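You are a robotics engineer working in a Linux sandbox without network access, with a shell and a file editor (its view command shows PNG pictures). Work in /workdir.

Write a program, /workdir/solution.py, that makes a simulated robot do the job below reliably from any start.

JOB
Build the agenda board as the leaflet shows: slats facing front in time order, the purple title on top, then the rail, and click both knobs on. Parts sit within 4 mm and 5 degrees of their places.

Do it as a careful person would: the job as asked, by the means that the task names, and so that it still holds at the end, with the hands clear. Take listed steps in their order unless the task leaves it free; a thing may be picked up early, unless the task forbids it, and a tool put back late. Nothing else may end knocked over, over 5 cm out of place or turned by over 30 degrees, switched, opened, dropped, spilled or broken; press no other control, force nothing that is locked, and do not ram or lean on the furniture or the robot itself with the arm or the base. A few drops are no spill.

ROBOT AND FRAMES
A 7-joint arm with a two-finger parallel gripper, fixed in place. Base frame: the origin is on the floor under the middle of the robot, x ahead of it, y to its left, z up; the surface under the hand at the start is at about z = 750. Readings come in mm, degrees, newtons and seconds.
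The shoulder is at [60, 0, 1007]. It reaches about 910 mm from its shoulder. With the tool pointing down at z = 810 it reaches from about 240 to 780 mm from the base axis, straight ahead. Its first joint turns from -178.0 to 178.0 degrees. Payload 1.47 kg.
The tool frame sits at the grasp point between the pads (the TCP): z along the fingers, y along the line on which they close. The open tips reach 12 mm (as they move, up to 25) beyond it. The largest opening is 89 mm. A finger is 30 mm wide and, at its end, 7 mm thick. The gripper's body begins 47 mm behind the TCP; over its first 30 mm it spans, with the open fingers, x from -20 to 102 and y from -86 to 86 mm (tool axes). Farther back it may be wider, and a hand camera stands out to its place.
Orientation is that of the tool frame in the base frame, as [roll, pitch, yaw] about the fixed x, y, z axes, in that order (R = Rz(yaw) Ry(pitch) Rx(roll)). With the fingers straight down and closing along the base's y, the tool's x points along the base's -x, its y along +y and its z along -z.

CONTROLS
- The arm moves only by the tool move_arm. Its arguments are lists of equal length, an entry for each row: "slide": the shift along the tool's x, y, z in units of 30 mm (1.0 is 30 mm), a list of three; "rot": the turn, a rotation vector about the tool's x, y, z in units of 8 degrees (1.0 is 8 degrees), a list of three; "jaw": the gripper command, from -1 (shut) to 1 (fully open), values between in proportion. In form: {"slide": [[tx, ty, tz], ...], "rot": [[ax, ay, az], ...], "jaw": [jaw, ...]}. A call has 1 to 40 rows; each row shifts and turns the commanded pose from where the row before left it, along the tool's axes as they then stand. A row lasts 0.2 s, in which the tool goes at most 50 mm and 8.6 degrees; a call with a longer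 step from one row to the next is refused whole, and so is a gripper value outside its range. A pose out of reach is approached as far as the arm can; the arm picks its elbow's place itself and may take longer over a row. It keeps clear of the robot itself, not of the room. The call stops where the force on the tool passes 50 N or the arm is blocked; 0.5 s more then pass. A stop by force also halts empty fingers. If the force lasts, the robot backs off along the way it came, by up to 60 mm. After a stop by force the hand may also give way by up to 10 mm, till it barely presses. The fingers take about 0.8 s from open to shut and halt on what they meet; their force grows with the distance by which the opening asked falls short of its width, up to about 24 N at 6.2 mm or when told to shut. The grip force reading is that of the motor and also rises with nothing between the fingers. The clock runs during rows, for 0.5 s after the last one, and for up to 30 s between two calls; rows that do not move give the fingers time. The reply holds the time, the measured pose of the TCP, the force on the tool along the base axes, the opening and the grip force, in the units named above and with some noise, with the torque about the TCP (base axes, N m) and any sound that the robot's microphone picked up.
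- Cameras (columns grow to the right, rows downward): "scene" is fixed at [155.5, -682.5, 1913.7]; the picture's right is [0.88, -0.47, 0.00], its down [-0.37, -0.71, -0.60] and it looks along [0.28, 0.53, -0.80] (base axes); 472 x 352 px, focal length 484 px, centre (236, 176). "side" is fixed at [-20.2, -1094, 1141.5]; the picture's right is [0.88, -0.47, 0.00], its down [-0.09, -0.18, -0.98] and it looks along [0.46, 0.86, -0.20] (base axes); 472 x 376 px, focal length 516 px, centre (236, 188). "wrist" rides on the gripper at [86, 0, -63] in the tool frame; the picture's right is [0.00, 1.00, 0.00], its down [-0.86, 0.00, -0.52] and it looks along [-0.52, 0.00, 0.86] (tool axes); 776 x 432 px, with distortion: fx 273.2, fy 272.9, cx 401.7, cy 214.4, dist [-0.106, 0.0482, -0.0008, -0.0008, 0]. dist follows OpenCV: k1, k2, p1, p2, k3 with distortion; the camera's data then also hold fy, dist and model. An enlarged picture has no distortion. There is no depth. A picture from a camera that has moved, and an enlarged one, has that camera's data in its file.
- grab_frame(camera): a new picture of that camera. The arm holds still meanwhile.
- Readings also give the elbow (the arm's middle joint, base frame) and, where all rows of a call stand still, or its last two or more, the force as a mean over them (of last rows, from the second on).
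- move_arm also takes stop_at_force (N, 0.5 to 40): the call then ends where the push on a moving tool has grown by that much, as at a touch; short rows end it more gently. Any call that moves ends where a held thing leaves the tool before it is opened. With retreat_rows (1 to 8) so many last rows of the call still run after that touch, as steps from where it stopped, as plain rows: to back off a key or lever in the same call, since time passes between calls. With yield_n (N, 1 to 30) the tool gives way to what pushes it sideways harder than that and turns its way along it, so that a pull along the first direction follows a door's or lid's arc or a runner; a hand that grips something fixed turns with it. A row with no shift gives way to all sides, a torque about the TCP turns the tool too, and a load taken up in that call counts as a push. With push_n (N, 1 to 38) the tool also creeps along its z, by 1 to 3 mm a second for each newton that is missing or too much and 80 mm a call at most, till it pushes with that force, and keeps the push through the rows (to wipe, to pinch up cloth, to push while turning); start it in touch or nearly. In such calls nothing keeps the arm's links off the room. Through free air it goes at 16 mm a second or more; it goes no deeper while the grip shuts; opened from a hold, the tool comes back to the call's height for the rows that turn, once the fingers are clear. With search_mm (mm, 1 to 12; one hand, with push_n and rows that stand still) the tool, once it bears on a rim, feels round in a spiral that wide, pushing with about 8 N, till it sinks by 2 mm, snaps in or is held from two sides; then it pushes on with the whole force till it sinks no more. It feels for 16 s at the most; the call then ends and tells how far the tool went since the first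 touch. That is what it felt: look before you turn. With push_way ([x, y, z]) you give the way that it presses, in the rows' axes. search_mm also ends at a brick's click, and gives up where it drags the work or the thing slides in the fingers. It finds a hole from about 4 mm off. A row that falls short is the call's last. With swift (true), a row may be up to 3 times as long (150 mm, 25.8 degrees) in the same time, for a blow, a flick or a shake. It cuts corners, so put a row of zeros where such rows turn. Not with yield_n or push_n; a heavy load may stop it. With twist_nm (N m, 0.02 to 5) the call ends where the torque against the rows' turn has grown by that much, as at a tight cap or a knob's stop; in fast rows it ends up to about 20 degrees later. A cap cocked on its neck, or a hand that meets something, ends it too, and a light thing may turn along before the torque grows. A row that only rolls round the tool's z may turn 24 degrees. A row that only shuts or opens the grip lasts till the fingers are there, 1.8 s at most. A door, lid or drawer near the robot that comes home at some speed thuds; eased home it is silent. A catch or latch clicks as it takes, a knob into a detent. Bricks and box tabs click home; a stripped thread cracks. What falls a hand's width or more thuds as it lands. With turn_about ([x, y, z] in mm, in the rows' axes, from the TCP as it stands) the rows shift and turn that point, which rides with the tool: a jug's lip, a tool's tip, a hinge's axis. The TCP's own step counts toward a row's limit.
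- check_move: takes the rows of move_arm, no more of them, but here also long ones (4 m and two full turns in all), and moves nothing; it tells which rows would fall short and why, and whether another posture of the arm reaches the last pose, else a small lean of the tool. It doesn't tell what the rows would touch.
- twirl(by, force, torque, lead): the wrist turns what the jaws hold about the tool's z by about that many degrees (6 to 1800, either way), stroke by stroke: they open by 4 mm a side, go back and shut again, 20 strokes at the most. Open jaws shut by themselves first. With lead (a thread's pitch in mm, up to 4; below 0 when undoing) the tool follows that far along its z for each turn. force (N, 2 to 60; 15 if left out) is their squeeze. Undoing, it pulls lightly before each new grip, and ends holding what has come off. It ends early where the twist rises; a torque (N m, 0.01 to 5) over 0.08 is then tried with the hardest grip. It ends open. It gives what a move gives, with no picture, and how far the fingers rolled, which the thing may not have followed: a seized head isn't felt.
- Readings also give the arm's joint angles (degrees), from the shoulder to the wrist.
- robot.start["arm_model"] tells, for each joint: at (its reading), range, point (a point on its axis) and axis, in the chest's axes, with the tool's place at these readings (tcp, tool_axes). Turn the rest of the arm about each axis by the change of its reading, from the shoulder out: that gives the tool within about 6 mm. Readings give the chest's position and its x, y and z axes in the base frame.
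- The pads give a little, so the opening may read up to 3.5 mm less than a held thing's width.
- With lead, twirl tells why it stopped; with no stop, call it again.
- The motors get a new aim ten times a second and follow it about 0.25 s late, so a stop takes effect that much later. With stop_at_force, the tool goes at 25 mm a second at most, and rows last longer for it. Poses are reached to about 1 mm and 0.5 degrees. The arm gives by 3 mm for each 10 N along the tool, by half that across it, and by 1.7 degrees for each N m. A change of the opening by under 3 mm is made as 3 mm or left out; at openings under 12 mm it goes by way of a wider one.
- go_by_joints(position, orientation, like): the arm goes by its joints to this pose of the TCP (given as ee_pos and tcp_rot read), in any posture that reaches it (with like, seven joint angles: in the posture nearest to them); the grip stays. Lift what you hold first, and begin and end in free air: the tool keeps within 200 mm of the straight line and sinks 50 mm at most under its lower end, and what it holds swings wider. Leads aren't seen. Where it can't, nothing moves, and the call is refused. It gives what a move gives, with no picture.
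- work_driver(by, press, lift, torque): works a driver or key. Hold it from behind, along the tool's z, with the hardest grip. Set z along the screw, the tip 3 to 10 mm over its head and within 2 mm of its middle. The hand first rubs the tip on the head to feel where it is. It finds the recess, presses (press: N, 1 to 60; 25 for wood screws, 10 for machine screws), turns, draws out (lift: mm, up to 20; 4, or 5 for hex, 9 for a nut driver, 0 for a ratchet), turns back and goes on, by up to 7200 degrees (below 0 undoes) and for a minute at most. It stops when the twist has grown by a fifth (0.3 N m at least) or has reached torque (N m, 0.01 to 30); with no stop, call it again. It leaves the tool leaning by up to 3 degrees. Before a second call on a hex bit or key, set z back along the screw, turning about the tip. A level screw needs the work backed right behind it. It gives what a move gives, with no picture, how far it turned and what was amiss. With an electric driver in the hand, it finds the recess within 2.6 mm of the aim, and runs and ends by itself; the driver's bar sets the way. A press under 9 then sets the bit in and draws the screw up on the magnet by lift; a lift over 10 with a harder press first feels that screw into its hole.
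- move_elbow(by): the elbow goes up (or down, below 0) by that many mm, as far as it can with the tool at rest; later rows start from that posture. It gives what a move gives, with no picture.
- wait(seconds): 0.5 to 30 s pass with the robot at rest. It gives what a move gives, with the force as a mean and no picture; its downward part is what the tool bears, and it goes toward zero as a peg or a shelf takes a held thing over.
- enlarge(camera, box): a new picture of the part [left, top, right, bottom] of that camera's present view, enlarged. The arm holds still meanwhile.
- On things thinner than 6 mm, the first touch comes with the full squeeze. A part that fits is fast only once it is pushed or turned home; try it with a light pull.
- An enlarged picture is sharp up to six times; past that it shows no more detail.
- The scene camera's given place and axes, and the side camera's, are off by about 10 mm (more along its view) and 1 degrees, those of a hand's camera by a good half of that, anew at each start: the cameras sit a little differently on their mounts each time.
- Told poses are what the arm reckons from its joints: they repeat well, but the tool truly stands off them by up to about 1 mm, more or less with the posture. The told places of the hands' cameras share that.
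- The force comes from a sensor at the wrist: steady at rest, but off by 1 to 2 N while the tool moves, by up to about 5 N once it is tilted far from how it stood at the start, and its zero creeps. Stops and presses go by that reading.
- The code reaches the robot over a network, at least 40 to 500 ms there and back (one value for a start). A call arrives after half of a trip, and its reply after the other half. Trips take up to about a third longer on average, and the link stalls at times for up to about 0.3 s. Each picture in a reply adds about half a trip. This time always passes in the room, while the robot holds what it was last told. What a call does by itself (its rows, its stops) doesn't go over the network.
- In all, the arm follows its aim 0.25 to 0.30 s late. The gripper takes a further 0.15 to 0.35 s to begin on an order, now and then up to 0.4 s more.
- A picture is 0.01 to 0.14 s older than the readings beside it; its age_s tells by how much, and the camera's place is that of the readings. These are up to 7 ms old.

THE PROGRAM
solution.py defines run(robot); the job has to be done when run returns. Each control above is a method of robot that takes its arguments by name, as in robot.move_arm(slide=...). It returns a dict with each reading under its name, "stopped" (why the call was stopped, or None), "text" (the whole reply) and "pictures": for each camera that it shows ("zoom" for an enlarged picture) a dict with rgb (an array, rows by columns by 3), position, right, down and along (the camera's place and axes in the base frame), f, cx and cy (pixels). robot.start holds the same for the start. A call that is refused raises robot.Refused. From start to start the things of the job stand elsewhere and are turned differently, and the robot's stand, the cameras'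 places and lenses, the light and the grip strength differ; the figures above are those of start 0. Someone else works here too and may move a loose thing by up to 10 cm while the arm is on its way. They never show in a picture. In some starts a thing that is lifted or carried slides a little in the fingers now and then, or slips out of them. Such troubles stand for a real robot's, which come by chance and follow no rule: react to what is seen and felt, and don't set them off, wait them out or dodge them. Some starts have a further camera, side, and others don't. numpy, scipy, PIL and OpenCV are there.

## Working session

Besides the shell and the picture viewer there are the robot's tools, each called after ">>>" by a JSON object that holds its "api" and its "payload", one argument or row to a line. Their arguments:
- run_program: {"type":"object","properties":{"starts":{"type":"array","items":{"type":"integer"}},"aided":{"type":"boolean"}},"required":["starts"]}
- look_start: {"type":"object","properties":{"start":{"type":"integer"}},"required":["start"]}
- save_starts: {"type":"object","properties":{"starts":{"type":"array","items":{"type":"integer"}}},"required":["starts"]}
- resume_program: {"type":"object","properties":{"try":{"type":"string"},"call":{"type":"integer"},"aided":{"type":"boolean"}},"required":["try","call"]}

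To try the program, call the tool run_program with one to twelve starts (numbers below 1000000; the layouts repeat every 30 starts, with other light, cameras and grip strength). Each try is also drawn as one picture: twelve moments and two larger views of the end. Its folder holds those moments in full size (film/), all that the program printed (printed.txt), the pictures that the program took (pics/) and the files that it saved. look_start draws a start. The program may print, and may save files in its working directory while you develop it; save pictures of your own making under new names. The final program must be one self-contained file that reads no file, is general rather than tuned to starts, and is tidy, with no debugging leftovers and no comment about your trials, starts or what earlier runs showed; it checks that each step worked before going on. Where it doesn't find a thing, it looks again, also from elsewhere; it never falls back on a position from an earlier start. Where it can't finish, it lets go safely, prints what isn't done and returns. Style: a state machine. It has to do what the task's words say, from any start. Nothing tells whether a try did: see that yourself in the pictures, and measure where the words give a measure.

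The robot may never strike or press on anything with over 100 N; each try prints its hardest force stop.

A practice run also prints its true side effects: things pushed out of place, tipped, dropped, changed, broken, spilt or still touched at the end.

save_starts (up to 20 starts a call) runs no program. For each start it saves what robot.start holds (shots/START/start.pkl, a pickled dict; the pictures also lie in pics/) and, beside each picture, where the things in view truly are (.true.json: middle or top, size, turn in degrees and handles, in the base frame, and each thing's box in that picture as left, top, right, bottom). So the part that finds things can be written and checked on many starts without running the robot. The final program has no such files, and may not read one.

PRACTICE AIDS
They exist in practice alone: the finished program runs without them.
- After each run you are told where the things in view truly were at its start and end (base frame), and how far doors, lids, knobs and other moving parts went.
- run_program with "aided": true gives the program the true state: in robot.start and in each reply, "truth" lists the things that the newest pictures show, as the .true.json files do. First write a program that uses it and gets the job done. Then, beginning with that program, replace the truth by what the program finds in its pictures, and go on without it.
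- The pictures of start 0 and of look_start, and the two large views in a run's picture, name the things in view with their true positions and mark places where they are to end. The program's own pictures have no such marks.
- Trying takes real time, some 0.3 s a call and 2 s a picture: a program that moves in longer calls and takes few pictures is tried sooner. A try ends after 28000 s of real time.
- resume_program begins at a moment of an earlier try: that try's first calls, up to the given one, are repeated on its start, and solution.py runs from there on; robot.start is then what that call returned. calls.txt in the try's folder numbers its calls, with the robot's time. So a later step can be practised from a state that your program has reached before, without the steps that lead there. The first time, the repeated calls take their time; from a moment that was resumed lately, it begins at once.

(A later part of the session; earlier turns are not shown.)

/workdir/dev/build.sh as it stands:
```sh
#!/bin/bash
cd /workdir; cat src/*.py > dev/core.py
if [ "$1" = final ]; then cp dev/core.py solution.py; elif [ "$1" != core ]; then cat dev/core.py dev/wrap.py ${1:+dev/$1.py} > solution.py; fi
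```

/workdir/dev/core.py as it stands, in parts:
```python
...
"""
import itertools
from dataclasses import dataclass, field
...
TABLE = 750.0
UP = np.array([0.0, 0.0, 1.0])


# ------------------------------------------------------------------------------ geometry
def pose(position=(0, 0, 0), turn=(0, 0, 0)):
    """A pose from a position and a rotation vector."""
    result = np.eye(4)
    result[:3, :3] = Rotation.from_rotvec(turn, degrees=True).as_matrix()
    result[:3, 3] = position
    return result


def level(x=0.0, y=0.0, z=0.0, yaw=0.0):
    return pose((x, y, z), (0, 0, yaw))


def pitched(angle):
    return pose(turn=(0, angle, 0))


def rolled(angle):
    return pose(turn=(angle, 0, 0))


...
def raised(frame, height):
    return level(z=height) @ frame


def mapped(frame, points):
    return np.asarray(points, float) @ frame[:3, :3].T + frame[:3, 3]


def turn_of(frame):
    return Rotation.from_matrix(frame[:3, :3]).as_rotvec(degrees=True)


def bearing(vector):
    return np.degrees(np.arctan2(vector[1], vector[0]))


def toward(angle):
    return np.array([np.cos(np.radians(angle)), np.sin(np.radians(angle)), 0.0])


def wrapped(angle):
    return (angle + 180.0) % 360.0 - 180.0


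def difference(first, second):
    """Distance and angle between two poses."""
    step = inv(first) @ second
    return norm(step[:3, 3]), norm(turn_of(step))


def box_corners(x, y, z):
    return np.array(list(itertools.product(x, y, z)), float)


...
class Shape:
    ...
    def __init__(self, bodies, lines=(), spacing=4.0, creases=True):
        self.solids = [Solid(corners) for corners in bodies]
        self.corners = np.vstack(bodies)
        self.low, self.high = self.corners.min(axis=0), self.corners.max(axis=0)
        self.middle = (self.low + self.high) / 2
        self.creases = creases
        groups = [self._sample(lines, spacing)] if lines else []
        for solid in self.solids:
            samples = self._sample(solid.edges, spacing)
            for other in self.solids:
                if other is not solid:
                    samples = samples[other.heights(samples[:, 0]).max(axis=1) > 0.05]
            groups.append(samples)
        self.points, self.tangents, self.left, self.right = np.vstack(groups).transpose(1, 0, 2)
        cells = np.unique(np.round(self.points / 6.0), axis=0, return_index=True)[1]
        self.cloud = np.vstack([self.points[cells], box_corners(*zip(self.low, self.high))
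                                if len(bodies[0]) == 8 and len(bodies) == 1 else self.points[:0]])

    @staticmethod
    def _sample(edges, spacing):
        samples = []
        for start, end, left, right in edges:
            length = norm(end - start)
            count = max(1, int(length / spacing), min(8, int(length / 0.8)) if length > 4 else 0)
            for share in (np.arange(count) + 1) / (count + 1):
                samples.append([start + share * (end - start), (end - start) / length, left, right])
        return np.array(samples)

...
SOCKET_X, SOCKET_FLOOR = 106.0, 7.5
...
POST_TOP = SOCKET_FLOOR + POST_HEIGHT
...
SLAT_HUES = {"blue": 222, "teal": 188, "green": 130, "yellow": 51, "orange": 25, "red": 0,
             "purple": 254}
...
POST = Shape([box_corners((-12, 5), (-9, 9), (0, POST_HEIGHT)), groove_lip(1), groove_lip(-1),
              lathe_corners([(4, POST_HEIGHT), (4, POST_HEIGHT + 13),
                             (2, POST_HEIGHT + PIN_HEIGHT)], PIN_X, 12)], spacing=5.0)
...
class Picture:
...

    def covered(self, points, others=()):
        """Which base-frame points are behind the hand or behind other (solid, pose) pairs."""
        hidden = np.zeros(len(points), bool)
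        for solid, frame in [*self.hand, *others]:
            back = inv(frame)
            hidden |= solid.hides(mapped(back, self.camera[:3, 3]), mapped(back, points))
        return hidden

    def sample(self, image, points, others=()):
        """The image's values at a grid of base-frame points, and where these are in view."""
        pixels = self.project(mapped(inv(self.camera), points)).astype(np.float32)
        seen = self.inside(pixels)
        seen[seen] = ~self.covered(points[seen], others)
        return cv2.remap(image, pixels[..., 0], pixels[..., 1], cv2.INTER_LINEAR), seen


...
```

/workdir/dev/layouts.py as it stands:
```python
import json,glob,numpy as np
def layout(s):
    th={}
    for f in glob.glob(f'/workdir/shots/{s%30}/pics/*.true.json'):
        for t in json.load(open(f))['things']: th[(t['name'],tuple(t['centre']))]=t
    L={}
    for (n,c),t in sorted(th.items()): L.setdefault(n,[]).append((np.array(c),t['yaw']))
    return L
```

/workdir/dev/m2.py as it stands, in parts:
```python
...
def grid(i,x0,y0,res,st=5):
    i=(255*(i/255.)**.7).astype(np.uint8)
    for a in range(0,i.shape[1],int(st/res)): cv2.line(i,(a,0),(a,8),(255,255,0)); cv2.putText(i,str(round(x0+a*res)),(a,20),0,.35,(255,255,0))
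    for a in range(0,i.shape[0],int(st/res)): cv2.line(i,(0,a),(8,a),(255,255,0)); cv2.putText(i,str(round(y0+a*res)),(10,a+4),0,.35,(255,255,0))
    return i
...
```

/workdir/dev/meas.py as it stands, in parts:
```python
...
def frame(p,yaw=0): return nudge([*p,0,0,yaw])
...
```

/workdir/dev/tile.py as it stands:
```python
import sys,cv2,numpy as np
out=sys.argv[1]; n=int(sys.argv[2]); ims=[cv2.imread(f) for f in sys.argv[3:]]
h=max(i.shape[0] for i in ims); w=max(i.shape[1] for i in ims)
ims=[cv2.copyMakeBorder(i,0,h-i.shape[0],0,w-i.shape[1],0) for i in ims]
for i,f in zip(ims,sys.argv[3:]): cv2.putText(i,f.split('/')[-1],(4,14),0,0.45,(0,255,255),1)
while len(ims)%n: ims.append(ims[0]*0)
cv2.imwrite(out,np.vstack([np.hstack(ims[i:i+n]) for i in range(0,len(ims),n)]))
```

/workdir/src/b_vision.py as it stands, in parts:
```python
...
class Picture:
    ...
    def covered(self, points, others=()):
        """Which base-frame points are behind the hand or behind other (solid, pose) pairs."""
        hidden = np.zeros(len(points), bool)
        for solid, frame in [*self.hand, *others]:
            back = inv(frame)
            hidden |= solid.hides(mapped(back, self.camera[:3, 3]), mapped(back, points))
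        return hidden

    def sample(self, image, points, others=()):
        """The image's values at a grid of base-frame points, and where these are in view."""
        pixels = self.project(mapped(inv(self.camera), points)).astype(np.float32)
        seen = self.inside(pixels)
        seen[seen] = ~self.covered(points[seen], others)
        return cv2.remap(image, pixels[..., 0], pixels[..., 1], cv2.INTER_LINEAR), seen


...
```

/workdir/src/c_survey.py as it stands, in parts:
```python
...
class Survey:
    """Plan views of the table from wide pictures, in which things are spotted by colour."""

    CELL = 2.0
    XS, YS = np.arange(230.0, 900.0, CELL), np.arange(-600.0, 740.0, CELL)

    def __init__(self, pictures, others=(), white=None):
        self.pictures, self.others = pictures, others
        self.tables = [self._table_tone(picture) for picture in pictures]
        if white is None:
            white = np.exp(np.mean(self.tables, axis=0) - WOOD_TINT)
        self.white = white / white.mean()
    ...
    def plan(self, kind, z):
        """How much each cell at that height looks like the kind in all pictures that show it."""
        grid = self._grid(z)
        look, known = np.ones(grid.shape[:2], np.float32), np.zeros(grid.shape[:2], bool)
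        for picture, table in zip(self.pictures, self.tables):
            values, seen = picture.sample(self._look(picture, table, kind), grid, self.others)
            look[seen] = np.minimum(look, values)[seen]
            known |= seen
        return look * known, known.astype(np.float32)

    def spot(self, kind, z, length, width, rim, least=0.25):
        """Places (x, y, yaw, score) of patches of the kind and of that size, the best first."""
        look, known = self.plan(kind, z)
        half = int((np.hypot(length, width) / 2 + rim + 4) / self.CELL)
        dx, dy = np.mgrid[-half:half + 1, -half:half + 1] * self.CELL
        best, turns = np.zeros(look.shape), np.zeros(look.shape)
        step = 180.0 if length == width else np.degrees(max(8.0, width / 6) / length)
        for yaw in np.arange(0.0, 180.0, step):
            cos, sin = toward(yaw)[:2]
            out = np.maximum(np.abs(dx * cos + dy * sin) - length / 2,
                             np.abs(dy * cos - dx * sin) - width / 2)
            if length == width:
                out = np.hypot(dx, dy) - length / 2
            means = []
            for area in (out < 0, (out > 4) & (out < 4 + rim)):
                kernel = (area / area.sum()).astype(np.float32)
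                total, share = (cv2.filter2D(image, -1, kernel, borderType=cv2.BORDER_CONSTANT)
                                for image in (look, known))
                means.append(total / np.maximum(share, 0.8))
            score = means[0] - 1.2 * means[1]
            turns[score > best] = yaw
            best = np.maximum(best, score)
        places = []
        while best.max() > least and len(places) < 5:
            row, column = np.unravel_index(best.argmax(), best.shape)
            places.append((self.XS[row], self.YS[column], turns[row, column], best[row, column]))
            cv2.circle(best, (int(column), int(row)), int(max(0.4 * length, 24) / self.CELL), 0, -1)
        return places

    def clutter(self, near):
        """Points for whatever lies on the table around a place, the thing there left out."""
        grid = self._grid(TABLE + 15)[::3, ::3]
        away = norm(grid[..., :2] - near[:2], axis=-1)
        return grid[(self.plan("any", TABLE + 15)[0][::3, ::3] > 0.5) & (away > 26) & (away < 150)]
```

```bash
cd /workdir; python3 - <<'E'
s=open('src/c_survey.py').read()
a=s.index('    def spot(self'); b=s.index('    def clutter')
s=s[:a]+'''    def spot(self, kind, z, length, width, rim, least=0.25):
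        """Places (x, y, yaw, score) of patches of the kind and of that size, the best first."""
        layers = np.dstack(self.plan(kind, z))
        cells = np.argwhere(layers[..., 0] > least)
        if not len(cells):
            return []
        middle = (cells.min(axis=0) + cells.max(axis=0)) / 2
        half = int(norm(cells - middle, axis=1).max() + (length / 2 + rim) / self.CELL) + 3
        boxes = [tuple(2 * int((side / 2 + grown) / self.CELL) + 1 for side in (length, width))
                 for grown in (0, 4, 4 + rim)]
        inner, gap, outer = np.prod(boxes, axis=1)
        places = []
        step = 180.0 if length == width else np.degrees(max(8.0, width / 6) / length)
        for yaw in np.arange(0.0, 180.0, step):
            axes = np.column_stack([toward(yaw)[:2], toward(yaw + 90)[:2]])
            warp = np.c_[axes, middle - axes @ (half, half)]
            turned = cv2.warpAffine(layers, warp[::-1], (2 * half, 2 * half),
                                    flags=cv2.INTER_LINEAR | cv2.WARP_INVERSE_MAP)
            sums = [cv2.boxFilter(turned, -1, box, normalize=False) for box in boxes]
            inside, around = sums[0] / inner, (sums[2] - sums[1]) / (outer - gap)
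            score = (inside[..., 0] / np.maximum(inside[..., 1], 0.8)
                     - 1.2 * around[..., 0] / np.maximum(around[..., 1], 0.8))
            for _ in range(8):
                _, best, _, cell = cv2.minMaxLoc(score)
                if best > least:
                    x, y = warp @ (*cell, 1) * self.CELL + (self.XS[0], self.YS[0])
                    places.append((x, y, yaw, best))
                    cv2.circle(score, cell, int(max(0.4 * length, 24) / self.CELL), 0, -1)
        distinct = []
        for place in sorted(places, key=lambda place: -place[3]):
            if all(norm(np.subtract(place, other)[:2]) > max(0.4 * length, 24) for other in distinct):
                distinct.append(place)
        return distinct[:8]

'''+s[b:]
s=s.replace('''        look, known = np.ones(grid.shape[:2], np.float32), np.zeros(grid.shape[:2], bool)''','''        look, known = np.ones(grid.shape[:2], np.float32), np.zeros(grid.shape[:2], bool)''')
s=s.replace("CELL = 2.0","CELL = 2.5")
open('src/c_survey.py','w').write(s)
s=open('src/b_vision.py').read()
s=s.replace('''        seen = self.inside(pixels)
        seen[seen] = ~self.covered(points[seen], others)
''','''        seen = self.inside(pixels)
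        seen[seen] = ~self.covered(points[seen], others)
''')
open('src/b_vision.py','w').write(s)
E
cd dev; ./build.sh core; timeout 300 python3 -u t2.py 0 30
```

```text
0 18.8s black kn:#3 e10 s0.71
1 18.3s agenda p:#0 e19 s0.86 | top rail:MISS(39) | blue sla:#0 e22 s0.55 | green sl:#0 e17 s0.62 | orange s:#0 e22 s0.74 | purple s:#0 e17 s0.43
2 16.0s black kn:#4 e6 s0.63 | black kn:#2 e8 s0.67 | teal sla:MISS(38)
3 15.7s block:#0 e18 s0.69 | black kn:#3 e0 s0.69 | black kn:#4 e9 s0.68 | teal sla:#1 e24 s0.11
4 11.2s black kn:MISS(50) | blue sla:#0 e13 s0.79 | teal sla:#0 e18 s0.79 | yellow s:#0 e14 s0.56 | red slat:#0 e19 s0.82 | purple s:#0 e13 s0.58
5 15.3s black kn:#5 e4 s0.62 | black kn:#2 e4 s0.66 | blue sla:#1 e21 s0.42 | teal sla:MISS(31) | green sl:#0 e22 s0.42 | yellow s:MISS(25) | orange s:#0 e15 s0.87 | red slat:MISS(28) | purple s:MISS(29)
6 14.6s block:#0 e15 s0.72 | blue sla:#0 e21 s0.66 | teal sla:MISS(40) | green sl:#0 e19 s0.41 | red slat:MISS(28) | purple s:#0 e19 s0.35
7 16.0s black kn:#7 e12 s0.64 | black kn:#3 e6 s0.71 | blue sla:#0 e16 s0.37 | teal sla:#0 e23 s0.22 | green sl:#0 e16 s0.25 | red slat:#0 e19 s0.68 | purple s:#0 e12 s0.13
8 9.2s black kn:#3 e11 s0.65 | black kn:#2 e12 s0.76 | teal sla:MISS(43)
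9 9.2s agenda p:MISS(27) | top rail:MISS(44) | black kn:MISS(35) | blue sla:#0 e14 s0.69 | teal sla:#0 e15 s0.67 | yellow s:#0 e14 s0.83 | red slat:#0 e15 s0.77
10 9.5s agenda p:#0 e18 s0.64 | block:#1 e20 s0.44 | black kn:#2 e12 s0.68 | blue sla:#0 e21 s0.32 | yellow s:#0 e19 s0.79 | purple s:MISS(37)
11 11.4s block:#0 e19 s0.71 | black kn:#3 e3 s0.60 | black kn:#2 e2 s0.61 | blue sla:#0 e19 s0.58 | teal sla:#0 e22 s0.79 | green sl:#0 e17 s0.37 | orange s:MISS(34) | red slat:#0 e17 s0.72
12 9.7s agenda p:#0 e14 s0.66 | block:#0 e24 s0.73 | black kn:#4 e10 s0.70 | teal sla:#0 e17 s0.37 | green sl:#0 e9 s0.19 | orange s:#0 e14 s0.54 | purple s:#0 e6 s0.18
13 10.2s agenda p:#0 e23 s0.49 | block:#0 e19 s0.69 | black kn:#4 e4 s0.65 | black kn:#3 e16 s0.66 | yellow s:MISS(31) | red slat:MISS(27)
14 11.6s black kn:#4 e19 s0.64 | orange s:#0 e9 s0.30 | purple s:#0 e7 s0.15
15 10.7s agenda p:#0 e21 s0.53 | block:MISS(34) | black kn:#3 e15 s0.68 | black kn:MISS(28) | blue sla:#0 e22 s0.31 | green sl:#0 e16 s0.20 | yellow s:#0 e25 s0.70 | orange s:MISS(32) | purple s:#0 e15 s0.12
16 11.1s teal sla:#0 e15 s0.78
17 12.9s 
18 15.1s agenda p:#0 e23 s0.57 | block:MISS(37) | black kn:#2 e8 s0.71 | black kn:#3 e6 s0.68 | green sl:#0 e5 s0.19 | purple s:#0 e7 s0.13
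19 8.8s agenda p:#0 e25 s0.85 | block:#2 e24 s0.35 | black kn:#4 e12 s0.65 | black kn:#2 e21 s0.75 | teal sla:#0 e13 s0.30 | yellow s:MISS(34)
20 10.7s top rail:MISS(43)
21 9.8s block:#0 e22 s0.69 | blue sla:#0 e19 s0.58 | green sl:#0 e19 s0.42 | orange s:#0 e23 s0.79 | purple s:#0 e16 s0.28
22 8.0s agenda p:#0 e15 s0.70 | top rail:#0 e14 s0.87 | black kn:#6 e4 s0.57
23 9.2s block:#0 e20 s0.65 | black kn:#5 e6 s0.66 | black kn:#4 e7 s0.69 | blue sla:MISS(29) | purple s:MISS(54)
```

```bash
cd /workdir/dev; cat base.py; cat reach.py; cat t1.py | head -70; cat ../runs/007_start0/calls.txt | head -40
```

```text
import numpy as np, cv2, pickle
from scipy.spatial.transform import Rotation as Rot
LOG=open('log.txt','w',buffering=1)
def log(*a): print(*a,file=LOG)
def pose_of(r):
    return np.array(r['ee_pos'],float), Rot.from_euler('xyz',r['tcp_rot'],degrees=True).as_matrix()

def down(yaw, tilt=0):
    return Rot.from_euler('z',yaw,degrees=True).as_matrix()@np.diag([-1.,1,-1])@Rot.from_euler('y',tilt,degrees=True).as_matrix()

def project(pic,P):
    P=np.atleast_2d(P)-pic['position']
    x=P@pic['right']/(P@pic['along']); y=P@pic['down']/(P@pic['along'])
    if 'dist' in pic:
        k1,k2,p1,p2,_=pic['dist']; r2=x*x+y*y; g=1+k1*r2+k2*r2*r2
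        x,y=x*g+2*p1*x*y+p2*(r2+2*x*x), y*g+p1*(r2+2*y*y)+2*p2*x*y
    return np.c_[x*pic['f']+pic['cx'],y*pic.get('fy',pic['f'])+pic['cy']]
CAMP=np.array([86.,0,-63.3]); CAMA=np.array([-0.517,0,0.856])
class Arm:
    def __init__(s,robot):
        s.r=robot; s.last=robot.start; s.p,s.R=pose_of(robot.start); s.jaw=1.0; s.w=robot.start['pictures']['wrist']
    def go(s,p,R=None,step=45,**kw):
        p=np.array(p,float); R=s.R if R is None else R
        rv=Rot.from_matrix(s.R.T@R).as_rotvec(degrees=True)
        n=max(1,int(np.ceil(max(np.linalg.norm(p-s.p)/step,np.linalg.norm(rv)/8))))
        sl=[];ro=[];Rc=s.R.copy()
        for i in range(n):
            sl.append(list(Rc.T@(p-s.p)/n/30)); ro.append(list(rv/n/8)); Rc=Rc@Rot.from_rotvec(rv/n,degrees=True).as_matrix()
        r=s.r.move_arm(slide=sl,rot=ro,jaw=[s.jaw]*n,**kw)
        s.p,s.R=p,R; s.last=r
        if r['stopped']: s.p,s.R=pose_of(r)
        log('go',r['time'],np.round(p,1),r['ee_pos'],r['tcp_rot'],r['stopped'],r['contact_force'],r['moment'],r['width'],r['joint angles'])
        return r
    def grip(s,w):
        s.jaw=float(np.clip(w/89*2-1,-1,1))
        r=s.last=s.r.move_arm(slide=[[0,0,0]],rot=[[0,0,0]],jaw=[s.jaw]); log('grip',w,r['width'],r['grip_force'],r['contact_force'],r['moment'],r['ee_pos'])
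        return r
    def save(s,name,r,key):
        z=dict(r['pictures'][key]); z['reading']={k:v for k,v in r.items() if k not in('pictures',)}
        cv2.imwrite(name+'.png',z['rgb'][:,:,::-1]); pickle.dump(z,open(name+'.pkl','wb')); return z
    def grab(s,name,cam='wrist'):
        return s.save(name,s.r.grab_frame(camera=cam),cam)
    def zoom(s,name,P,w,cam='wrist'):
        if cam=='wrist':
            pic=dict(s.w); pic['position']=s.p+s.R@CAMP; pic['along']=s.R@CAMA; pic['right']=s.R[:,1]; pic['down']=np.cross(pic['along'],pic['right'])
        else: pic=s.r.start['pictures'][cam]
        H,W=pic['rgb'].shape[:2]
        u,v=project(pic,P)[0]
        h=w*H/W
        u=np.clip(u,w/2,W-w/2); v=np.clip(v,h/2,H-h/2)
        return s.save(name,s.r.enlarge(camera=cam,box=[int(u-w/2),int(v-h/2),int(u+w/2),int(v+h/2)]),'zoom')
    def view(s,P,yaw,tilt,d,off=0):
        R=down(yaw,tilt); a=R@Rot.from_euler('y',off,degrees=True).as_matrix()@CAMA
        return s.go(np.array(P)-a*d-R@CAMP,R)
from layouts import *
S=np.array([60,0,1007.])
def reach(p,z):
    d=S-(p-247*z); a=d@z; return np.hypot(np.linalg.norm(d-a*z)-76,a)
def u(a): return np.array([np.cos(np.radians(a)),np.sin(np.radians(a)),0])
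UP=np.array([0,0,1.])
H=np.array([[110,75],[95,50],[-56,84],[-56,122],[-38,160],[38,160],[-38,200],[38,200],[-15,-25],[15,-25]])
for s in range(30):
    L=layout(s); pc,py=L['agenda plinth'][0]; out=[]
    for k,n in enumerate('blue teal green yellow orange red purple'.split()):
        c,y=L[n+' slat'][0]; best=None
        for side in (0,180):
            for t in range(-25,26,5):
                tr=np.radians(t); ss=H[:,0]*np.cos(tr)-H[:,1]*np.sin(tr); hh=H[:,0]*np.sin(tr)+H[:,1]*np.cos(tr)
                low=hh<972+12-(821+24*k); lo,hi=max(-65,-86-ss[low].min()),min(65,86-ss[low].max())
                if lo>hi: continue
                for off in np.linspace(lo,hi,7):
                    def r(c,y,z):
                        e=u(y+side); return reach(c*[1,1,0]+e*off+UP*z,e*np.sin(tr)-UP*np.cos(tr))
                    m=max(r(c,y,791),r(c,y,830),r(pc,py,1005))
                    cost=max(m,625)+abs(t)*.1+abs(off)*.02
                    if best is None or cost<best[0]: best=(cost,m,side,t,off)
        if best[3] or best[1]>625: out.append(f'{n}:{best[1]:.0f}/{best[2]}/t{best[3]}/o{best[4]:.0f}')
    ps=[]
    for c,y in L['grooved post']:
        ps.append(f"{reach(c*[1,1,0]+UP*995,-UP):.0f}")
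    so=[f"{reach(pc*[1,1,0]+sg*106*u(py)+UP*995,-UP):.0f}" for sg in(1,-1)]
    kn=[f"{reach(c,-UP):.0f}" for c,y in L['black knob']]
    print(s,'py',py,'posts',ps,'sock',so,'knob',kn,' '.join(out))
from core import *
import pickle,time
np.set_printoptions(precision=2,suppress=True,linewidth=200)
def P(f,m=np.eye(4)): return Picture(pickle.load(open('../runs/'+f+'.pkl','rb')),m)
for n,s in dict(PLINTH=PLINTH,POST=POST,SLAT=SLAT,RAIL=RAIL,KNOB=KNOB).items(): print(n,len(s.points),len(s.cloud))
t=time.time()
pics=[P(f'006_start0/pl{k}') for k in range(4)]
m,pl,s=calibrate(pics,level(503,101,750,174),[]); print(m[:3,3],turn_of(m),pl[:3,3],turn_of(pl),s,time.time()-t)
def show(n,r): print(n,r[0][:3,3],turn_of(r[0]),round(r[1],2),round(time.time()-t,1))
for k in range(4):
    for yaw in (-108,72):
        show('post',locate([P(f'006_start0/postall{k}',m)],POST,level(612,-50,756,yaw),(12,12,0,0,0,8),(8,8,1,.7,.7,8)))
    show('posttop',locate([P(f'006_start0/posttop{k}',m)],POST,level(614,-54,756,-108),(6,6,0,0,0,8),(8,8,1,.7,.7,8)))
show('rail',locate([P('005_start0/rail1',m)],RAIL,level(530,-270,764,-58),(12,12,0,0,0,6),(8,8,.5,.2,.2,8)))
show('knob',locate([P('007_start0/k_prez',m)],KNOB,level(705,-352,750),(8,8,0,0,0,0),(8,8,.3,0,0,0)))
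show('knob',locate([P('005_start0/knob',m)],KNOB,level(705,-352,750),(8,8,0,0,0,0),(8,8,.3,0,0,0)))
1 2.4 s move_arm
2 4.3 s move_arm
3 8.7 s move_arm
4 9.1 s grab_frame
5 9.7 s enlarge
6 11.2 s move_arm
7 13.3 s move_arm
8 13.7 s grab_frame
9 15.2 s move_arm
10 15.6 s grab_frame
11 18.6 s move_arm
12 19.0 s enlarge
13 22.6 s move_arm
14 24.1 s move_arm
15 25.6 s move_arm
16 30.7 s move_arm
17 31.1 s grab_frame
18 32.7 s move_arm
19 35.0 s move_arm
20 36.5 s move_arm
21 36.8 s grab_frame
22 39.6 s move_arm
23 42.3 s move_arm
24 42.7 s enlarge
25 46.3 s move_arm
26 49.0 s move_arm
27 50.5 s move_arm
28 50.9 s grab_frame
29 52.6 s move_arm
30 56.5 s move_arm
31 58.2 s move_arm
32 58.5 s grab_frame
33 60.2 s move_arm
34 60.6 s grab_frame
35 62.3 s move_arm
36 62.8 s grab_frame
37 64.3 s move_arm
38 64.6 s grab_frame
39 65.2 s enlarge
40 67.3 s move_arm
```

View /workdir/start0/pics/000_scene.png

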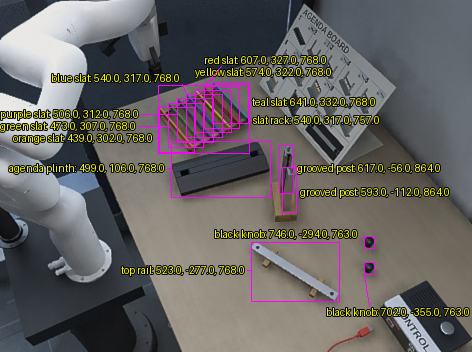

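```bash
cd /workdir/dev; python3 - <<'E'
import json,glob,pickle,numpy as np
for f in glob.glob('../shots/0/pics/*.true.json'):
    d=json.load(open(f)); print(f,d.keys())
    for t in d['things']:
        if 'slat' not in t['name'] or 'rack' in t['name']: print('  ',t)
    break
d=pickle.load(open('../shots/0/start.pkl','rb')); print(d.keys()); print(d['arm_model'])
for s in range(0,40,3):
    d=pickle.load(open(f'../shots/{s}/start.pkl','rb')); print(s,d['ee_pos'],d['tcp_rot'],d['joint angles'],d['chest position'],d['width'], d['pictures']['wrist']['rgb'].shape)
E
sed -n 1,12p ../runs/007_start0/log.txt | cut -c1-250
```

```text
../shots/0/pics/000_wrist.true.json dict_keys(['time_s', 'things'])
   {'name': 'agenda plinth', 'centre': [499.0, 106.0, 768.0], 'size': [270.0, 110.0, 36.0], 'yaw': 172.0, 'tilt': 0, 'foot_top_z': [750.0, 786.0], 'box': [256, 104, 339, 270]}
   {'name': 'grooved post', 'centre': [617.0, -56.0, 864.0], 'size': [24.0, 18.0, 216.0], 'yaw': -113.0, 'tilt': 0, 'foot_top_z': [756.0, 972.0], 'box': [142, 254, 235, 362]}
   {'name': 'grooved post', 'centre': [593.0, -112.0, 864.0], 'size': [24.0, 18.0, 216.0], 'yaw': 67.0, 'tilt': 0, 'foot_top_z': [756.0, 972.0], 'box': [70, 244, 200, 352]}
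   {'name': 'top rail', 'centre': [523.0, -277.0, 768.0], 'size': [248.0, 22.0, 8.0], 'yaw': -62.0, 'tilt': 0, 'foot_top_z': [764.0, 772.0], 'box': [20, 171, 139, 245]}
   {'name': 'black knob', 'centre': [746.0, -294.0, 763.0], 'size': [25.0, 25.0, 26.0], 'yaw': 177.0, 'tilt': 0, 'foot_top_z': [750.0, 776.0]}
   {'name': 'black knob', 'centre': [702.0, -355.0, 763.0], 'size': [25.0, 25.0, 26.0], 'yaw': -126.0, 'tilt': 0, 'foot_top_z': [750.0, 776.0], 'box': [89, 275, 115, 291]}
   {'name': 'slat rack', 'centre': [540.0, 317.0, 757.0], 'size': [188.0, 228.0, 15.0], 'yaw': -81.0, 'tilt': 0, 'foot_top_z': [750.0, 765.0], 'box': [362, 143, 487, 269]}
dict_keys(['stopped', 'text', 'time', 'ee_pos', 'tcp_rot', 'contact_force', 'moment', 'width', 'grip_force', 'joint angles', 'elbow', 'chest position', 'chest axes', 'pictures', 'arm_model'])
{'at': [42.22, -12.38, -2.99, 110.38, -0.66, 81.98, -140.62], 'range': [[-175.0, 175.0], [-116.0, 118.0], [-175.0, 175.0], [-3.0, 181.0], [-175.0, 175.0], [-95.0, 178.0], [-175.0, 175.0]], 'point': [[60.0, 0.0, 0.0], [60.0, 0.0, 0.0], [13.5, -42.2, 286.2], [53.2, -9.8, 297.4], [324.2, 211.6, 326.4], [324.2, 211.6, 326.4], [383.0, 259.8, 229.4]], 'axis': [[0.0, 0.0, 1.0], [-0.6719, 0.7406, 0.0], [-0.1588, -0.1441, 0.9767], [-0.6334, 0.7738, 0.0112], [0.7653, 0.6284, -0.1395], [-0.6346, 0.7728, -0.0002], [0.0002, -0.0002, -1.0]], 'slides': [False, False, False, False, False, False, False], 'tcp': [383.0, 259.8, 79.6], 'tool_axes': [[-1.0, -0.0002, -0.0002], [-0.0002, 1.0, -0.0002], [0.0002, -0.0002, -1.0]]}
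0 [382.9, 259.8, 1086.4] [180.0, 0.0, 180.0] [42.2, -12.4, -3.0, 110.4, -0.7, 82.0, -140.6] [-0.1, -0.0, 1007.1] 88.8 (432, 776, 3)
3 [447.3, -117.4, 1075.8] [-179.9, -0.1, -179.8] [-43.4, -15.7, 22.8, 114.0, 6.0, 80.7, 157.5] [0.1, 0.1, 1007.1] 88.7 (432, 776, 3)
6 [385.7, 81.4, 1082.1] [-180.0, 0.0, -179.9] [67.5, -37.9, -37.3, 123.0, -21.8, 88.9, -143.1] [-0.1, -0.0, 1006.7] 88.8 (432, 776, 3)
9 [434.9, 309.8, 1059.6] [180.0, 0.0, 180.0] [37.4, 1.4, 2.2, 100.1, -0.1, 78.5, -140.4] [0.0, -0.2, 1006.9] 88.9 (432, 776, 3)
12 [509.8, -76.9, 1022.1] [-180.0, 0.0, 180.0] [95.9, -61.3, -67.4, 107.6, -55.4, 100.1, -147.5] [0.0, 0.1, 1007.0] 88.8 (432, 776, 3)
15 [395.9, -209.0, 1071.9] [179.9, 0.0, 179.9] [-39.6, -16.2, 6.6, 116.3, 1.9, 79.9, 146.4] [0.0, 0.1, 1007.0] 88.8 (432, 776, 3)
18 [366.0, 3.1, 1092.6] [179.9, -0.3, -179.7] [76.4, -56.8, -41.8, 122.9, -34.6, 103.2, -138.9] [0.0, -0.0, 1007.0] 88.8 (432, 776, 3)
21 [390.4, 32.5, 1056.9] [180.0, 0.0, 180.0] [74.3, -49.0, -45.4, 126.7, -32.6, 91.9, -140.5] [0.0, -0.0, 1007.0] 88.8 (432, 776, 3)
24 [366.2, 138.1, 1086.1] [-180.0, 0.0, -179.9] [68.3, -34.0, -31.5, 122.7, -17.0, 87.3, -137.9] [0.1, -0.1, 1007.1] 88.7 (432, 776, 3)
27 [419.7, -20.4, 1050.2] [180.0, 0.0, -180.0] [74.2, -49.6, -52.1, 123.0, -36.9, 92.3, -147.3] [-0.1, 0.1, 1007.1] 88.8 (432, 776, 3)
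30 [215.6, 304.3, 1098.7] [180.0, 0.0, 180.0] [61.0, -26.1, 1.4, 120.2, 0.6, 85.8, -117.8] [-0.0, 0.1, 1007.1] 88.7 (432, 776, 3)
33 [459.9, -105.0, 1079.3] [180.0, 0.0, 180.0] [-47.4, -14.6, 28.3, 111.7, 7.0, 81.3, 159.1] [-0.1, 0.0, 1006.9] 88.8 (432, 776, 3)
36 [395.1, 359.2, 1087.7] [179.9, 0.0, -179.9] [45.6, 2.6, 1.4, 94.1, 0.0, 83.2, -133.1] [0.2, 0.1, 1006.9] 88.8 (432, 776, 3)
39 [388.6, 48.3, 1099.7] [180.0, 0.0, -179.9] [77.3, -46.2, -42.8, 119.3, -29.6, 97.0, -139.4] [-0.1, -0.0, 1007.0] 88.9 (432, 776, 3)
go 2.4 [ 450.  100. 1100.] [450.4, 99.2, 1100.1] [-180.0, -0.2, 119.9] None [-0.1, 0.1, 0.0] [-0.02, -0.01, 0.0] 88.8 [26.8, -14.6, -10.8, 110.0, -2.5, 84.4, -103.3]
grip 42 41.6 0.1 [-0.3, 0.0, 0.2] [-0.01, -0.04, 0.0] [450.2, 99.4, 1100.2]
go 8.7 [ 617.4  -56.6 1030. ] [618.2, -56.8, 1030.7] [179.9, -20.1, -23.4] None [0.1, 0.3, 0.0] [-0.04, 0.01, 0.0] 41.6 [7.4, 2.1, -11.2, 110.4, -8.4, 48.8, 24.2]
go 11.2 [617.4 -56.6 942. ] [618.1, -56.9, 943.1] [179.9, -20.2, -23.3] None [-0.1, -0.5, 0.4] [0.06, 0.01, 0.03] 41.6 [6.8, 7.0, -11.3, 119.5, -9.2, 34.9, 25.8]
grip 0 24.1 23.5 [-0.3, -0.4, -0.1] [0.04, -0.05, 0.03] [617.5, -56.8, 942.2]
go 15.2 [ 617.4  -56.6 1000. ] [617.6, -56.4, 1000.4] [179.9, -20.1, -23.2] None [-0.2, -0.3, -0.9] [0.04, -0.02, 0.02] 24.1 [7.0, 3.3, -11.0, 114.0, -8.7, 44.1, 24.7]
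go 18.6 [603.8  91.3 990. ] [604.5, 91.9, 990.5] [-179.9, -20.3, -97.5] None [-0.1, -0.7, -1.0] [0.1, 0.0, 0.01] 24.1 [23.4, 21.9, -7.7, 85.2, -15.9, 81.7, 117.1]
go 22.6 [603.8  91.3 938. ] [604.4, 91.1, 944.2] [180.0, -20.2, -97.9] stopped in row 11: the force on the tool changed by as much as was asked; the commanded pose now lies on the row's line, as far along as the tool got [-0.7, 0.3, 0.8] [0.0, -0.03,
    time: 22.6 | ee_pos: [604.4, 91.1, 944.2] | tcp_rot: [180.0, -20.2, -97.9] | contact_force: [-0.7, 0.3, 0.8] | moment: [0.0, -0.03, 0.02] | width: 24.1 | grip_f []
grip 42 41.6 0.1 [-0.5, 0.0, 0.4] [0.01, -0.07, 0.02] [604.4, 91.1, 944.2]
go 25.6 [ 604.4   91.1 1024.2] [604.1, 91.1, 1024.4] [-179.8, -20.0, -97.8] None [-0.1, -0.1, 0.4] [0.01, 0.0, 0.01] 41.6 [23.6, 21.5, -8.0, 80.4, -15.5, 86.5, 115.8]
go 30.7 [ 593.6 -111.7 1030. ] [594.2, -111.6, 1029.4] [180.0, -0.6, 67.0] None [-0.1, -0.2, 0.3] [0.02, -0.01, 0.01] 41.6 [-6.3, 13.3, -6.7, 90.3, 2.2, 76.5, -80.2]
```

```bash
cd /workdir/dev; python3 tile.py ../tmp/a.png 3 ../shots/{1,2,5,17,18,21}/pics/*scene.png; ls ../shots/1/pics
```

```text
000_scene.json
000_scene.png
000_scene.true.json
000_side.json
000_side.png
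000_side.true.json
000_wrist.json
000_wrist.png
000_wrist.true.json
```

View /workdir/tmp/a.png

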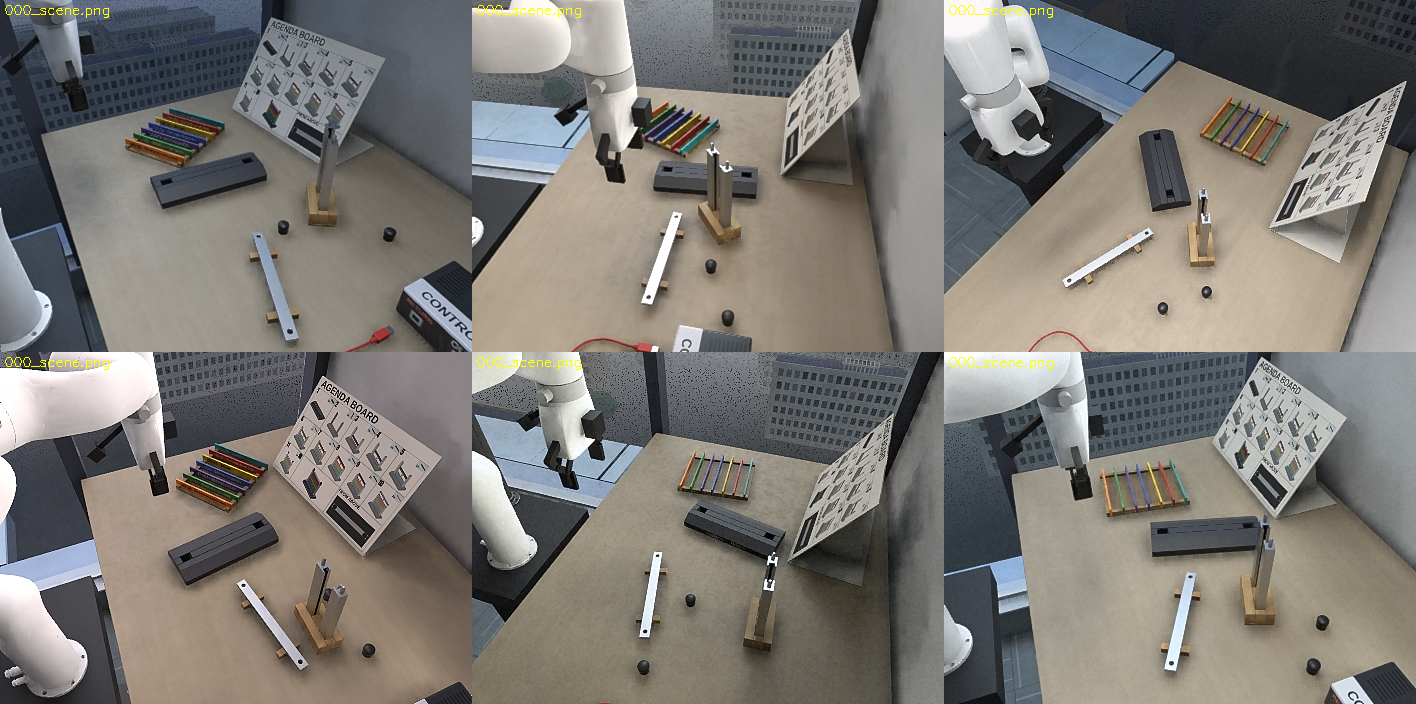

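```bash
cd /workdir; python3 - <<'E'
s=open('src/a_geometry.py').read()
s=s.replace('''def box_corners(x, y, z):''','''def unit(vectors):
    return vectors / (norm(vectors, axis=-1, keepdims=True) + 1e-12)


def across(vectors, axes):
    """Unit vectors along the part of `vectors` that is square to the unit vectors `axes`."""
    return unit(vectors - (vectors * axes).sum(axis=-1, keepdims=True) * axes)


def box(x, y, z):
    """A box, as the matrix that maps the cube from -1 to 1 onto these three ranges."""
    ranges = np.array([x, y, z], float)
    result = np.diag([*np.ptp(ranges, axis=1) / 2, 1.0])
    result[:3, 3] = ranges.mean(axis=1)
    return result


def gaps(moving, fixed, ample=25.0):
    """For each row of moving boxes, its least gap to the fixed ones; `ample` at the most."""
    extents = (np.abs(moving[..., None, :3, :3]).sum(axis=-1) + np.abs(fixed[:, :3, :3]).sum(axis=-1))
    near = (np.abs(moving[..., None, :3, 3] - fixed[:, :3, 3]) < extents + ample).all(axis=-1)
    rows, columns, partners = np.nonzero(near)
    first, second = moving[rows, columns, :3], fixed[partners, :3]
    edges = np.concatenate([first[..., :3], second[..., :3]], axis=-1)
    sides = unit(edges.transpose(0, 2, 1))
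    crossed = np.cross(sides[:, :3, None], sides[:, None, 3:]).reshape(-1, 9, 3)
    axes = unit(np.concatenate([sides, crossed + 1e-6 * sides[:, :1]], axis=1))
    apart = np.abs(axes @ (first - second)[..., 3:])[..., 0] - np.abs(axes @ edges).sum(axis=-1)
    least = np.full(len(moving), ample)
    np.minimum.at(least, rows, apart.max(axis=1, initial=-np.inf))
    return least


def behind(boxes, eye, points):
    """Which points are in or behind one of the boxes, as seen from the eye."""
    hidden = np.zeros(len(points), bool)
    for back in map(inv, boxes):
        start, rays = mapped(back, eye)[:, None], back[:3, :3] @ (points - eye).T + 1e-12
        low, high = (-1 - start) / rays, (1 - start) / rays
        enters = np.maximum(np.minimum(low, high).max(axis=0), 0)
        hidden |= enters < np.minimum(np.maximum(low, high).min(axis=0), 1)
    return hidden


def box_corners(x, y, z):''')
a=s.index("        cells = np.unique(np.round(self.points / 6.0)"); b=s.index("    @staticmethod\n    def _sample")
s=s[:a].rstrip()+"\n\n"+s[b:]
s=s.replace('''        self.creases = creases
''','''        self.boxes = np.array([box(*zip(body.min(axis=0), body.max(axis=0))) for body in bodies])
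        self.creases = creases
''')
s=s.replace('''UP = np.array([0.0, 0.0, 1.0])
''','''UP = np.array([0.0, 0.0, 1.0])
NOTHING = np.zeros((0, 4, 4))
''')
open('src/a_geometry.py','w').write(s)
s=open('src/b_vision.py').read()
a=s.index("    def covered(self"); b=s.index("    def sample(self")
s=s[:a]+'''    def covered(self, points, others=()):
        """Which base-frame points are behind the hand or behind other boxes."""
        return behind([*self.hand, *others], self.camera[:3, 3], points)

'''+s[b:]
open('src/b_vision.py','w').write(s)
E
cat > src/d_motion.py <<'E'


# --------------------------------------------------------------------------------- reach

SHOULDER = np.array([60.0, 0.0, 1007.0])
UPPER_ARM, FOREARM, ELBOW_OFFSET, WRIST_OFFSET, HAND_LENGTH = 297.6, 351.1, 77.5, 76.0, 247.0
LEAST_STRETCH, MOST_STRETCH, MOST_ROLL = 190.0, 641.0, 160.0
FULL_OPENING, FINGER_REACH = 89.0, 25.0
DOWN = rolled(180)
HAND_BODY = np.array([box((-30, 30), (-52, 52), (-100, -47)), box((-38, 38), (-52, 52), (-154, -100)),
                      box((-56, -33), (-17, 17), (-122, -84)), box((-38, 38), (-38, 38), (-200, -154)),
                      pose((92.7, 0, -74), (0, -31, 0)) @ box((-14, 14), (-22, 22), (-14, 14)),
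                      pose((65, 0, -105), (0, -42, 0)) @ box((-36, 36), (-15, 15), (-7, 7))])


def finger_boxes(opening):
    """The fingers and their links in the tool frame; the tips draw back as they open."""
    half = opening / 2
    tip = FINGER_REACH - 13 * (opening / FULL_OPENING) ** 2
    return np.array([box((-15, 15), (-half - 28, half + 28), (-36, tip - 40)),
                     box((-15, 15), (-0.7 * half - 55, 0.7 * half + 55), (-57, -32)),
                     *[box((-15, 15), (side * half, side * (half + thick)), span) for side in (1, -1)
                       for thick, span in ((13, (tip - 40, tip - 12)), (9, (tip - 12, tip)))]])


def aimed(position, heading, tilt):
    """The tool pointing down with its camera toward `heading`, then tilted that way."""
    return level(*position, heading) @ DOWN @ pitched(tilt)


def heading_of(tool):
    return bearing(tool[:3, 1]) + 90


def azimuth(point):
    return bearing(point - SHOULDER)


def stretch(tools):
    """The least distance from shoulder to wrist with which the tool poses are reached."""
    axis = tools[..., :3, 2]
    back = SHOULDER - tools[..., :3, 3] + HAND_LENGTH * axis
    return norm(back - WRIST_OFFSET * across(back, axis), axis=-1)


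def posture(tools):
    """With the elbow up: the wrist, the elbow, and the way from the tool's axis to the wrist."""
    axis = tools[..., :3, 2]
    top = tools[..., :3, 3] - HAND_LENGTH * axis
    forearm_end = SHOULDER
    for _ in range(3):
        offset = across(forearm_end - top, axis)
        wrist = top + WRIST_OFFSET * offset
        line, length = unit(wrist - SHOULDER), norm(wrist - SHOULDER, axis=-1, keepdims=True)
        foot = np.clip((length + (UPPER_ARM ** 2 - FOREARM ** 2) / length) / 2, -UPPER_ARM, UPPER_ARM)
        elbow = SHOULDER + foot * line + np.sqrt(UPPER_ARM ** 2 - foot ** 2) * across(UP, line)
        forearm_end = elbow + ELBOW_OFFSET * across(elbow - SHOULDER + UP, unit(wrist - elbow))
    return wrist, elbow, offset


def wrist_roll(tools):
    """The last joint's angle, which is zero with the camera facing away from the robot."""
    offset = posture(tools)[2]
    return np.degrees(np.arctan2((offset * tools[..., :3, 1]).sum(axis=-1),
                                 -(offset * tools[..., :3, 0]).sum(axis=-1)))


def spare_reach(tools):
    """How far the poses are from the arm's limits: mm of stretch or degrees of roll."""
    span = stretch(tools)
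    return min(MOST_STRETCH - span.max(), span.min() - LEAST_STRETCH,
               MOST_ROLL - np.abs(wrist_roll(tools)).max())


def within_reach(tools):
    """The poses, drawn toward or away from the robot as far as the arm's stretch needs."""
    tools = tools.copy()
    for _ in range(3):
        span = stretch(tools)[..., None]
        outward = across(tools[..., :3, 3] - SHOULDER, UP)
        tools[..., :3, 3] += outward * (np.clip(span, LEAST_STRETCH, MOST_STRETCH) - span)
    return tools


def link_boxes(start, end, upward, width, height, overhang):
    along = unit(end - start)
    upward = across(upward, along)
    length = norm(end - start, axis=-1, keepdims=True) / 2 + overhang
    boxes = np.tile(np.eye(4), (len(along), 1, 1))
    boxes[:, :3] = np.stack([along * length, np.cross(upward, along) * width, upward * height,
                             (start + end) / 2], axis=-1)
    return boxes


def body_boxes(tools, carried):
    """For each tool pose the boxes of arm and hand; `carried` adds boxes in the tool frame."""
    wrist, elbow, offset = posture(tools)
    links = [link_boxes(wrist - WRIST_OFFSET * offset, wrist, tools[:, :3, 2], 55, 47, 40),
             link_boxes(wrist, elbow, UP, 65, 47, 0), link_boxes(elbow, SHOULDER, UP, 65, 55, 0)]
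    return np.concatenate([tools[:, None] @ np.concatenate([HAND_BODY, carried]),
                           np.stack(links, axis=1)], axis=1)


def line_between(start, goal, step=22.0, turn_step=4.0):
    """Poses after `start` up to `goal`, turning the way round that the last joint allows."""
    turn = heading_of(goal) - heading_of(start)
    wanted = (azimuth(goal[:3, 3]) - azimuth(start[:3, 3]) - wrist_roll(goal) + wrist_roll(start))
    turn = wrapped(turn) if abs(wrapped(turn)) < 15 > difference(start, goal)[0] / 20 \
        else wanted + wrapped(turn - wanted)
    lean = turn_of(inv(start) @ level(yaw=-turn) @ goal)
    way = goal[:3, 3] - start[:3, 3]
    count = int(max(norm(way) / step, (abs(turn) + norm(lean)) / turn_step)) + 1
    shares = np.arange(1, count + 1)[:, None] / count
    poses = np.tile(np.eye(4), (count, 1, 1))
    poses[:, :3, :3] = (Rotation.from_rotvec(shares * turn * UP, degrees=True).as_matrix()
                        @ start[:3, :3] @ Rotation.from_rotvec(shares * lean, degrees=True).as_matrix())
    poses[:, :3, 3] = start[:3, 3] + shares * way
    return poses


def plan_route(start, goal, carried, obstacles, margin=18.0):
    """The shortest route by up to two waypoints that keeps clear of the obstacles, as legs of
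    poses; None if there is none. Near a tight end, that end's own gap is enough."""
    ends = np.array([start, goal])
    end_gaps = gaps(body_boxes(ends, carried), obstacles)

    def leg(first, last):
        poses = within_reach(line_between(first, last))
        poses[-1] = last
        away = norm(poses[:, None, :3, 3] - ends[:, :3, 3], axis=-1)
        needed = np.minimum(margin, (end_gaps - 1 + 0.1 * away).min(axis=1))
        return poses if (gaps(body_boxes(poses, carried), obstacles) >= needed).all() else None

    shifts = np.array([(0, 0, height) + side * toward(angle) for height in (0, 50, 110, 220)
                       for side, count in ((0, 1), (70, 8), (170, 8))
                       for angle in np.arange(count) * 45.0])
    options = [np.array([end, *within_reach(np.array([pose(shift) @ end for shift in shifts[1:]]))])
               for end in ends]
    leaving = functools.cache(lambda k: leg(start, options[0][k]))
    arriving = functools.cache(lambda k: leg(options[1][k], goal))
    detours = norm(shifts * (1.5, 1.5, 1), axis=1)
    lengths = (detours[:, None] + detours
               + norm(options[0][:, None, :3, 3] - options[1][:, :3, 3], axis=-1))
    tried = 0
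    for out, back in zip(*np.unravel_index(np.argsort(lengths, axis=None), lengths.shape)):
        if (out and leaving(out) is None) or (back and arriving(back) is None):
            continue
        middle = leg(options[0][out], options[1][back])
        if middle is not None:
            return [leaving(out)] * bool(out) + [middle] + [arriving(back)] * bool(back)
        tried += 1
        if tried > 1500:
            break
    return None
E
sed -i 's/^import itertools/import functools\nimport itertools/' src/a_geometry.py
cat > dev/t3.py <<'E'
from core import *
from layouts import layout
import time
np.set_printoptions(precision=0,suppress=True,linewidth=200)
print(wrist_roll(aimed((603.8,91.3,990),-97.5,20)), wrist_roll(aimed((382.9,259.8,1086),180,0)), posture(aimed((382.9,259.8,1086),180,0)))
def sg(side,t,off): 
    z=5+25*np.cos(np.radians(t))+15*abs(np.sin(np.radians(t)))
    return level(yaw=side)@aimed((off,0,z),0,t)
for s in range(30):
    L=layout(s); pc,py=L['agenda plinth'][0]; B=level(pc[0],pc[1],750,py); out=[]
    posts=np.concatenate([B@level(x,0,SOCKET_FLOOR,y)@POST.boxes for x,y in((106,180),(-106,0))])
    for k,n in enumerate(SLAT_HUES):
        c,y=L[n+' slat'][0]; A=level(c[0],c[1],756,y); res=[]
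        for side in (0,180):
            for t,off in ((20,8),(15,0),(25,18)):
                G=sg(side,t,off)
                pick=np.array([raised(A,h)@G for h in (0,32)]); place=np.array([B@level(z=z)@G for z in (36+24*k,POST_TOP-20,POST_TOP+30)])
                g=[gaps(body_boxes(p,finger_boxes(18)),posts).min() for p in (pick,place)]
                res.append((min(spare_reach(pick),spare_reach(place),g[0]-10,g[1]-3,1)-(t!=20)*.5,side,t,spare_reach(pick),spare_reach(place),*g))
        b=max(res)
        if b[0]<1: out.append(f'{n}:{np.array(b[1:])}')
    print(s,py,' '.join(out))
E
cd dev; ./build.sh core; timeout 300 python3 -u t3.py
```

```text
118.54034695909357 -141.18041947722313 (array([ 324.,  212., 1333.]), array([  51.,   -7., 1304.]), array([-1., -1., -0.]))
0 172.0 
1 175.0 teal:[180.  25.  -7.  99.   8.   9.]
2 -177.0 
3 -22.0 yellow:[180.  15.  82.  22.  15.  17.] red:[180.  15.  63.  23.  20.  25.]
4 171.0 
5 134.0 teal:[180.  20. -15.  67. -10.   8.]
6 59.0 
7 -7.0 blue:[  0.  15.   4. 124.  25.   6.] teal:[180.  20.   9.  -1.  22.   8.] yellow:[180.  20.  67.  -0.  25.  18.] red:[180.  20.  39.   1.  25.  25.]
8 18.0 blue:[  0.  15.   4. 154.  25.   6.] teal:[180.  20.  26. -19.  25.   8.] yellow:[  0.  15. -18. 158.  25.  17.] red:[180.  20.  53. -19.  25.  25.]
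9 -161.0 
10 3.0 teal:[180.  20.  44.  -8.  25.   8.] red:[  0.  15.  -2. 139.  25.  25.]
11 179.0 
12 146.0 
13 -39.0 red:[180.  15.  52.  22.  15.  25.]
14 61.0 
15 -175.0 
16 4.0 teal:[ 0. 15. -6. 99. 25.  6.]
17 -172.0 teal:[180.  20. -70. 135.  -5.   8.] yellow:[180.  20.  -2. 139.  25.  18.] red:[180.  20. -35. 141.  -4.  25.]
18 -12.0 teal:[180.  15.  18.  -8.  19.   6.] yellow:[180.  15.  74.  -8.  25.  17.] red:[180.  15.  46.  -8.  21.  25.]
19 -5.0 
20 1.0 teal:[180.  20.  40. -16.  25.   8.] yellow:[  0.  15.  -1. 153.  25.  17.] red:[180.  20.  68. -16.  25.  25.]
21 165.0 
22 -8.0 blue:[180.  15. 139.  -0.  25.   6.] teal:[180.  15. 127.   0.  25.   6.] green:[180.  15. 150.   1.  25.  11.] yellow:[180.  15. 135.   1.  25.  17.] orange:[180.  20. 153.   1.  25.  25.]
23 147.0 
24 -108.0 
25 152.0 teal:[180.  25.  -7.  68.  -1.   9.]
26 151.0 
27 -8.0 
28 -169.0 teal:[180.  25.  -0. 125.  25.   9.]
29 -93.0 
```

```bash
cd /workdir/dev; sed -i 's/^def sg/import core; core.MOST_ROLL=999\ndef sg/' t3.py; timeout 300 python3 -u t3.py | awk 'NF>2'
```

```text
118.54034695909357 -141.18041947722313 (array([ 324.,  212., 1333.]), array([  51.,   -7., 1304.]), array([-1., -1., -0.]))
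1 175.0 teal:[180.  25.  -7. 169.   8.   9.]
3 -22.0 yellow:[180.  15.  82.  50.  15.  17.] red:[180.  15.  63.  50.  20.  25.]
5 134.0 teal:[180.  20. -15. 148. -10.   8.]
13 -39.0 red:[180.  15.  52.  22.  15.  25.]
17 -172.0 teal:[180.  20. -70. 137.  -5.   8.] yellow:[180.  20.  -2. 146.  25.  18.] red:[180.  20. -35. 162.  -4.  25.]
18 -12.0 teal:[180.  15.  18.  -8.  19.   6.] yellow:[180.  15.  74.  -8.  25.  17.] red:[180.  15.  46.  -8.  21.  25.]
25 152.0 teal:[180.  25.  -7. 142.  -1.   9.]
28 -169.0 teal:[180.  25.  -0. 175.  25.   9.]
```

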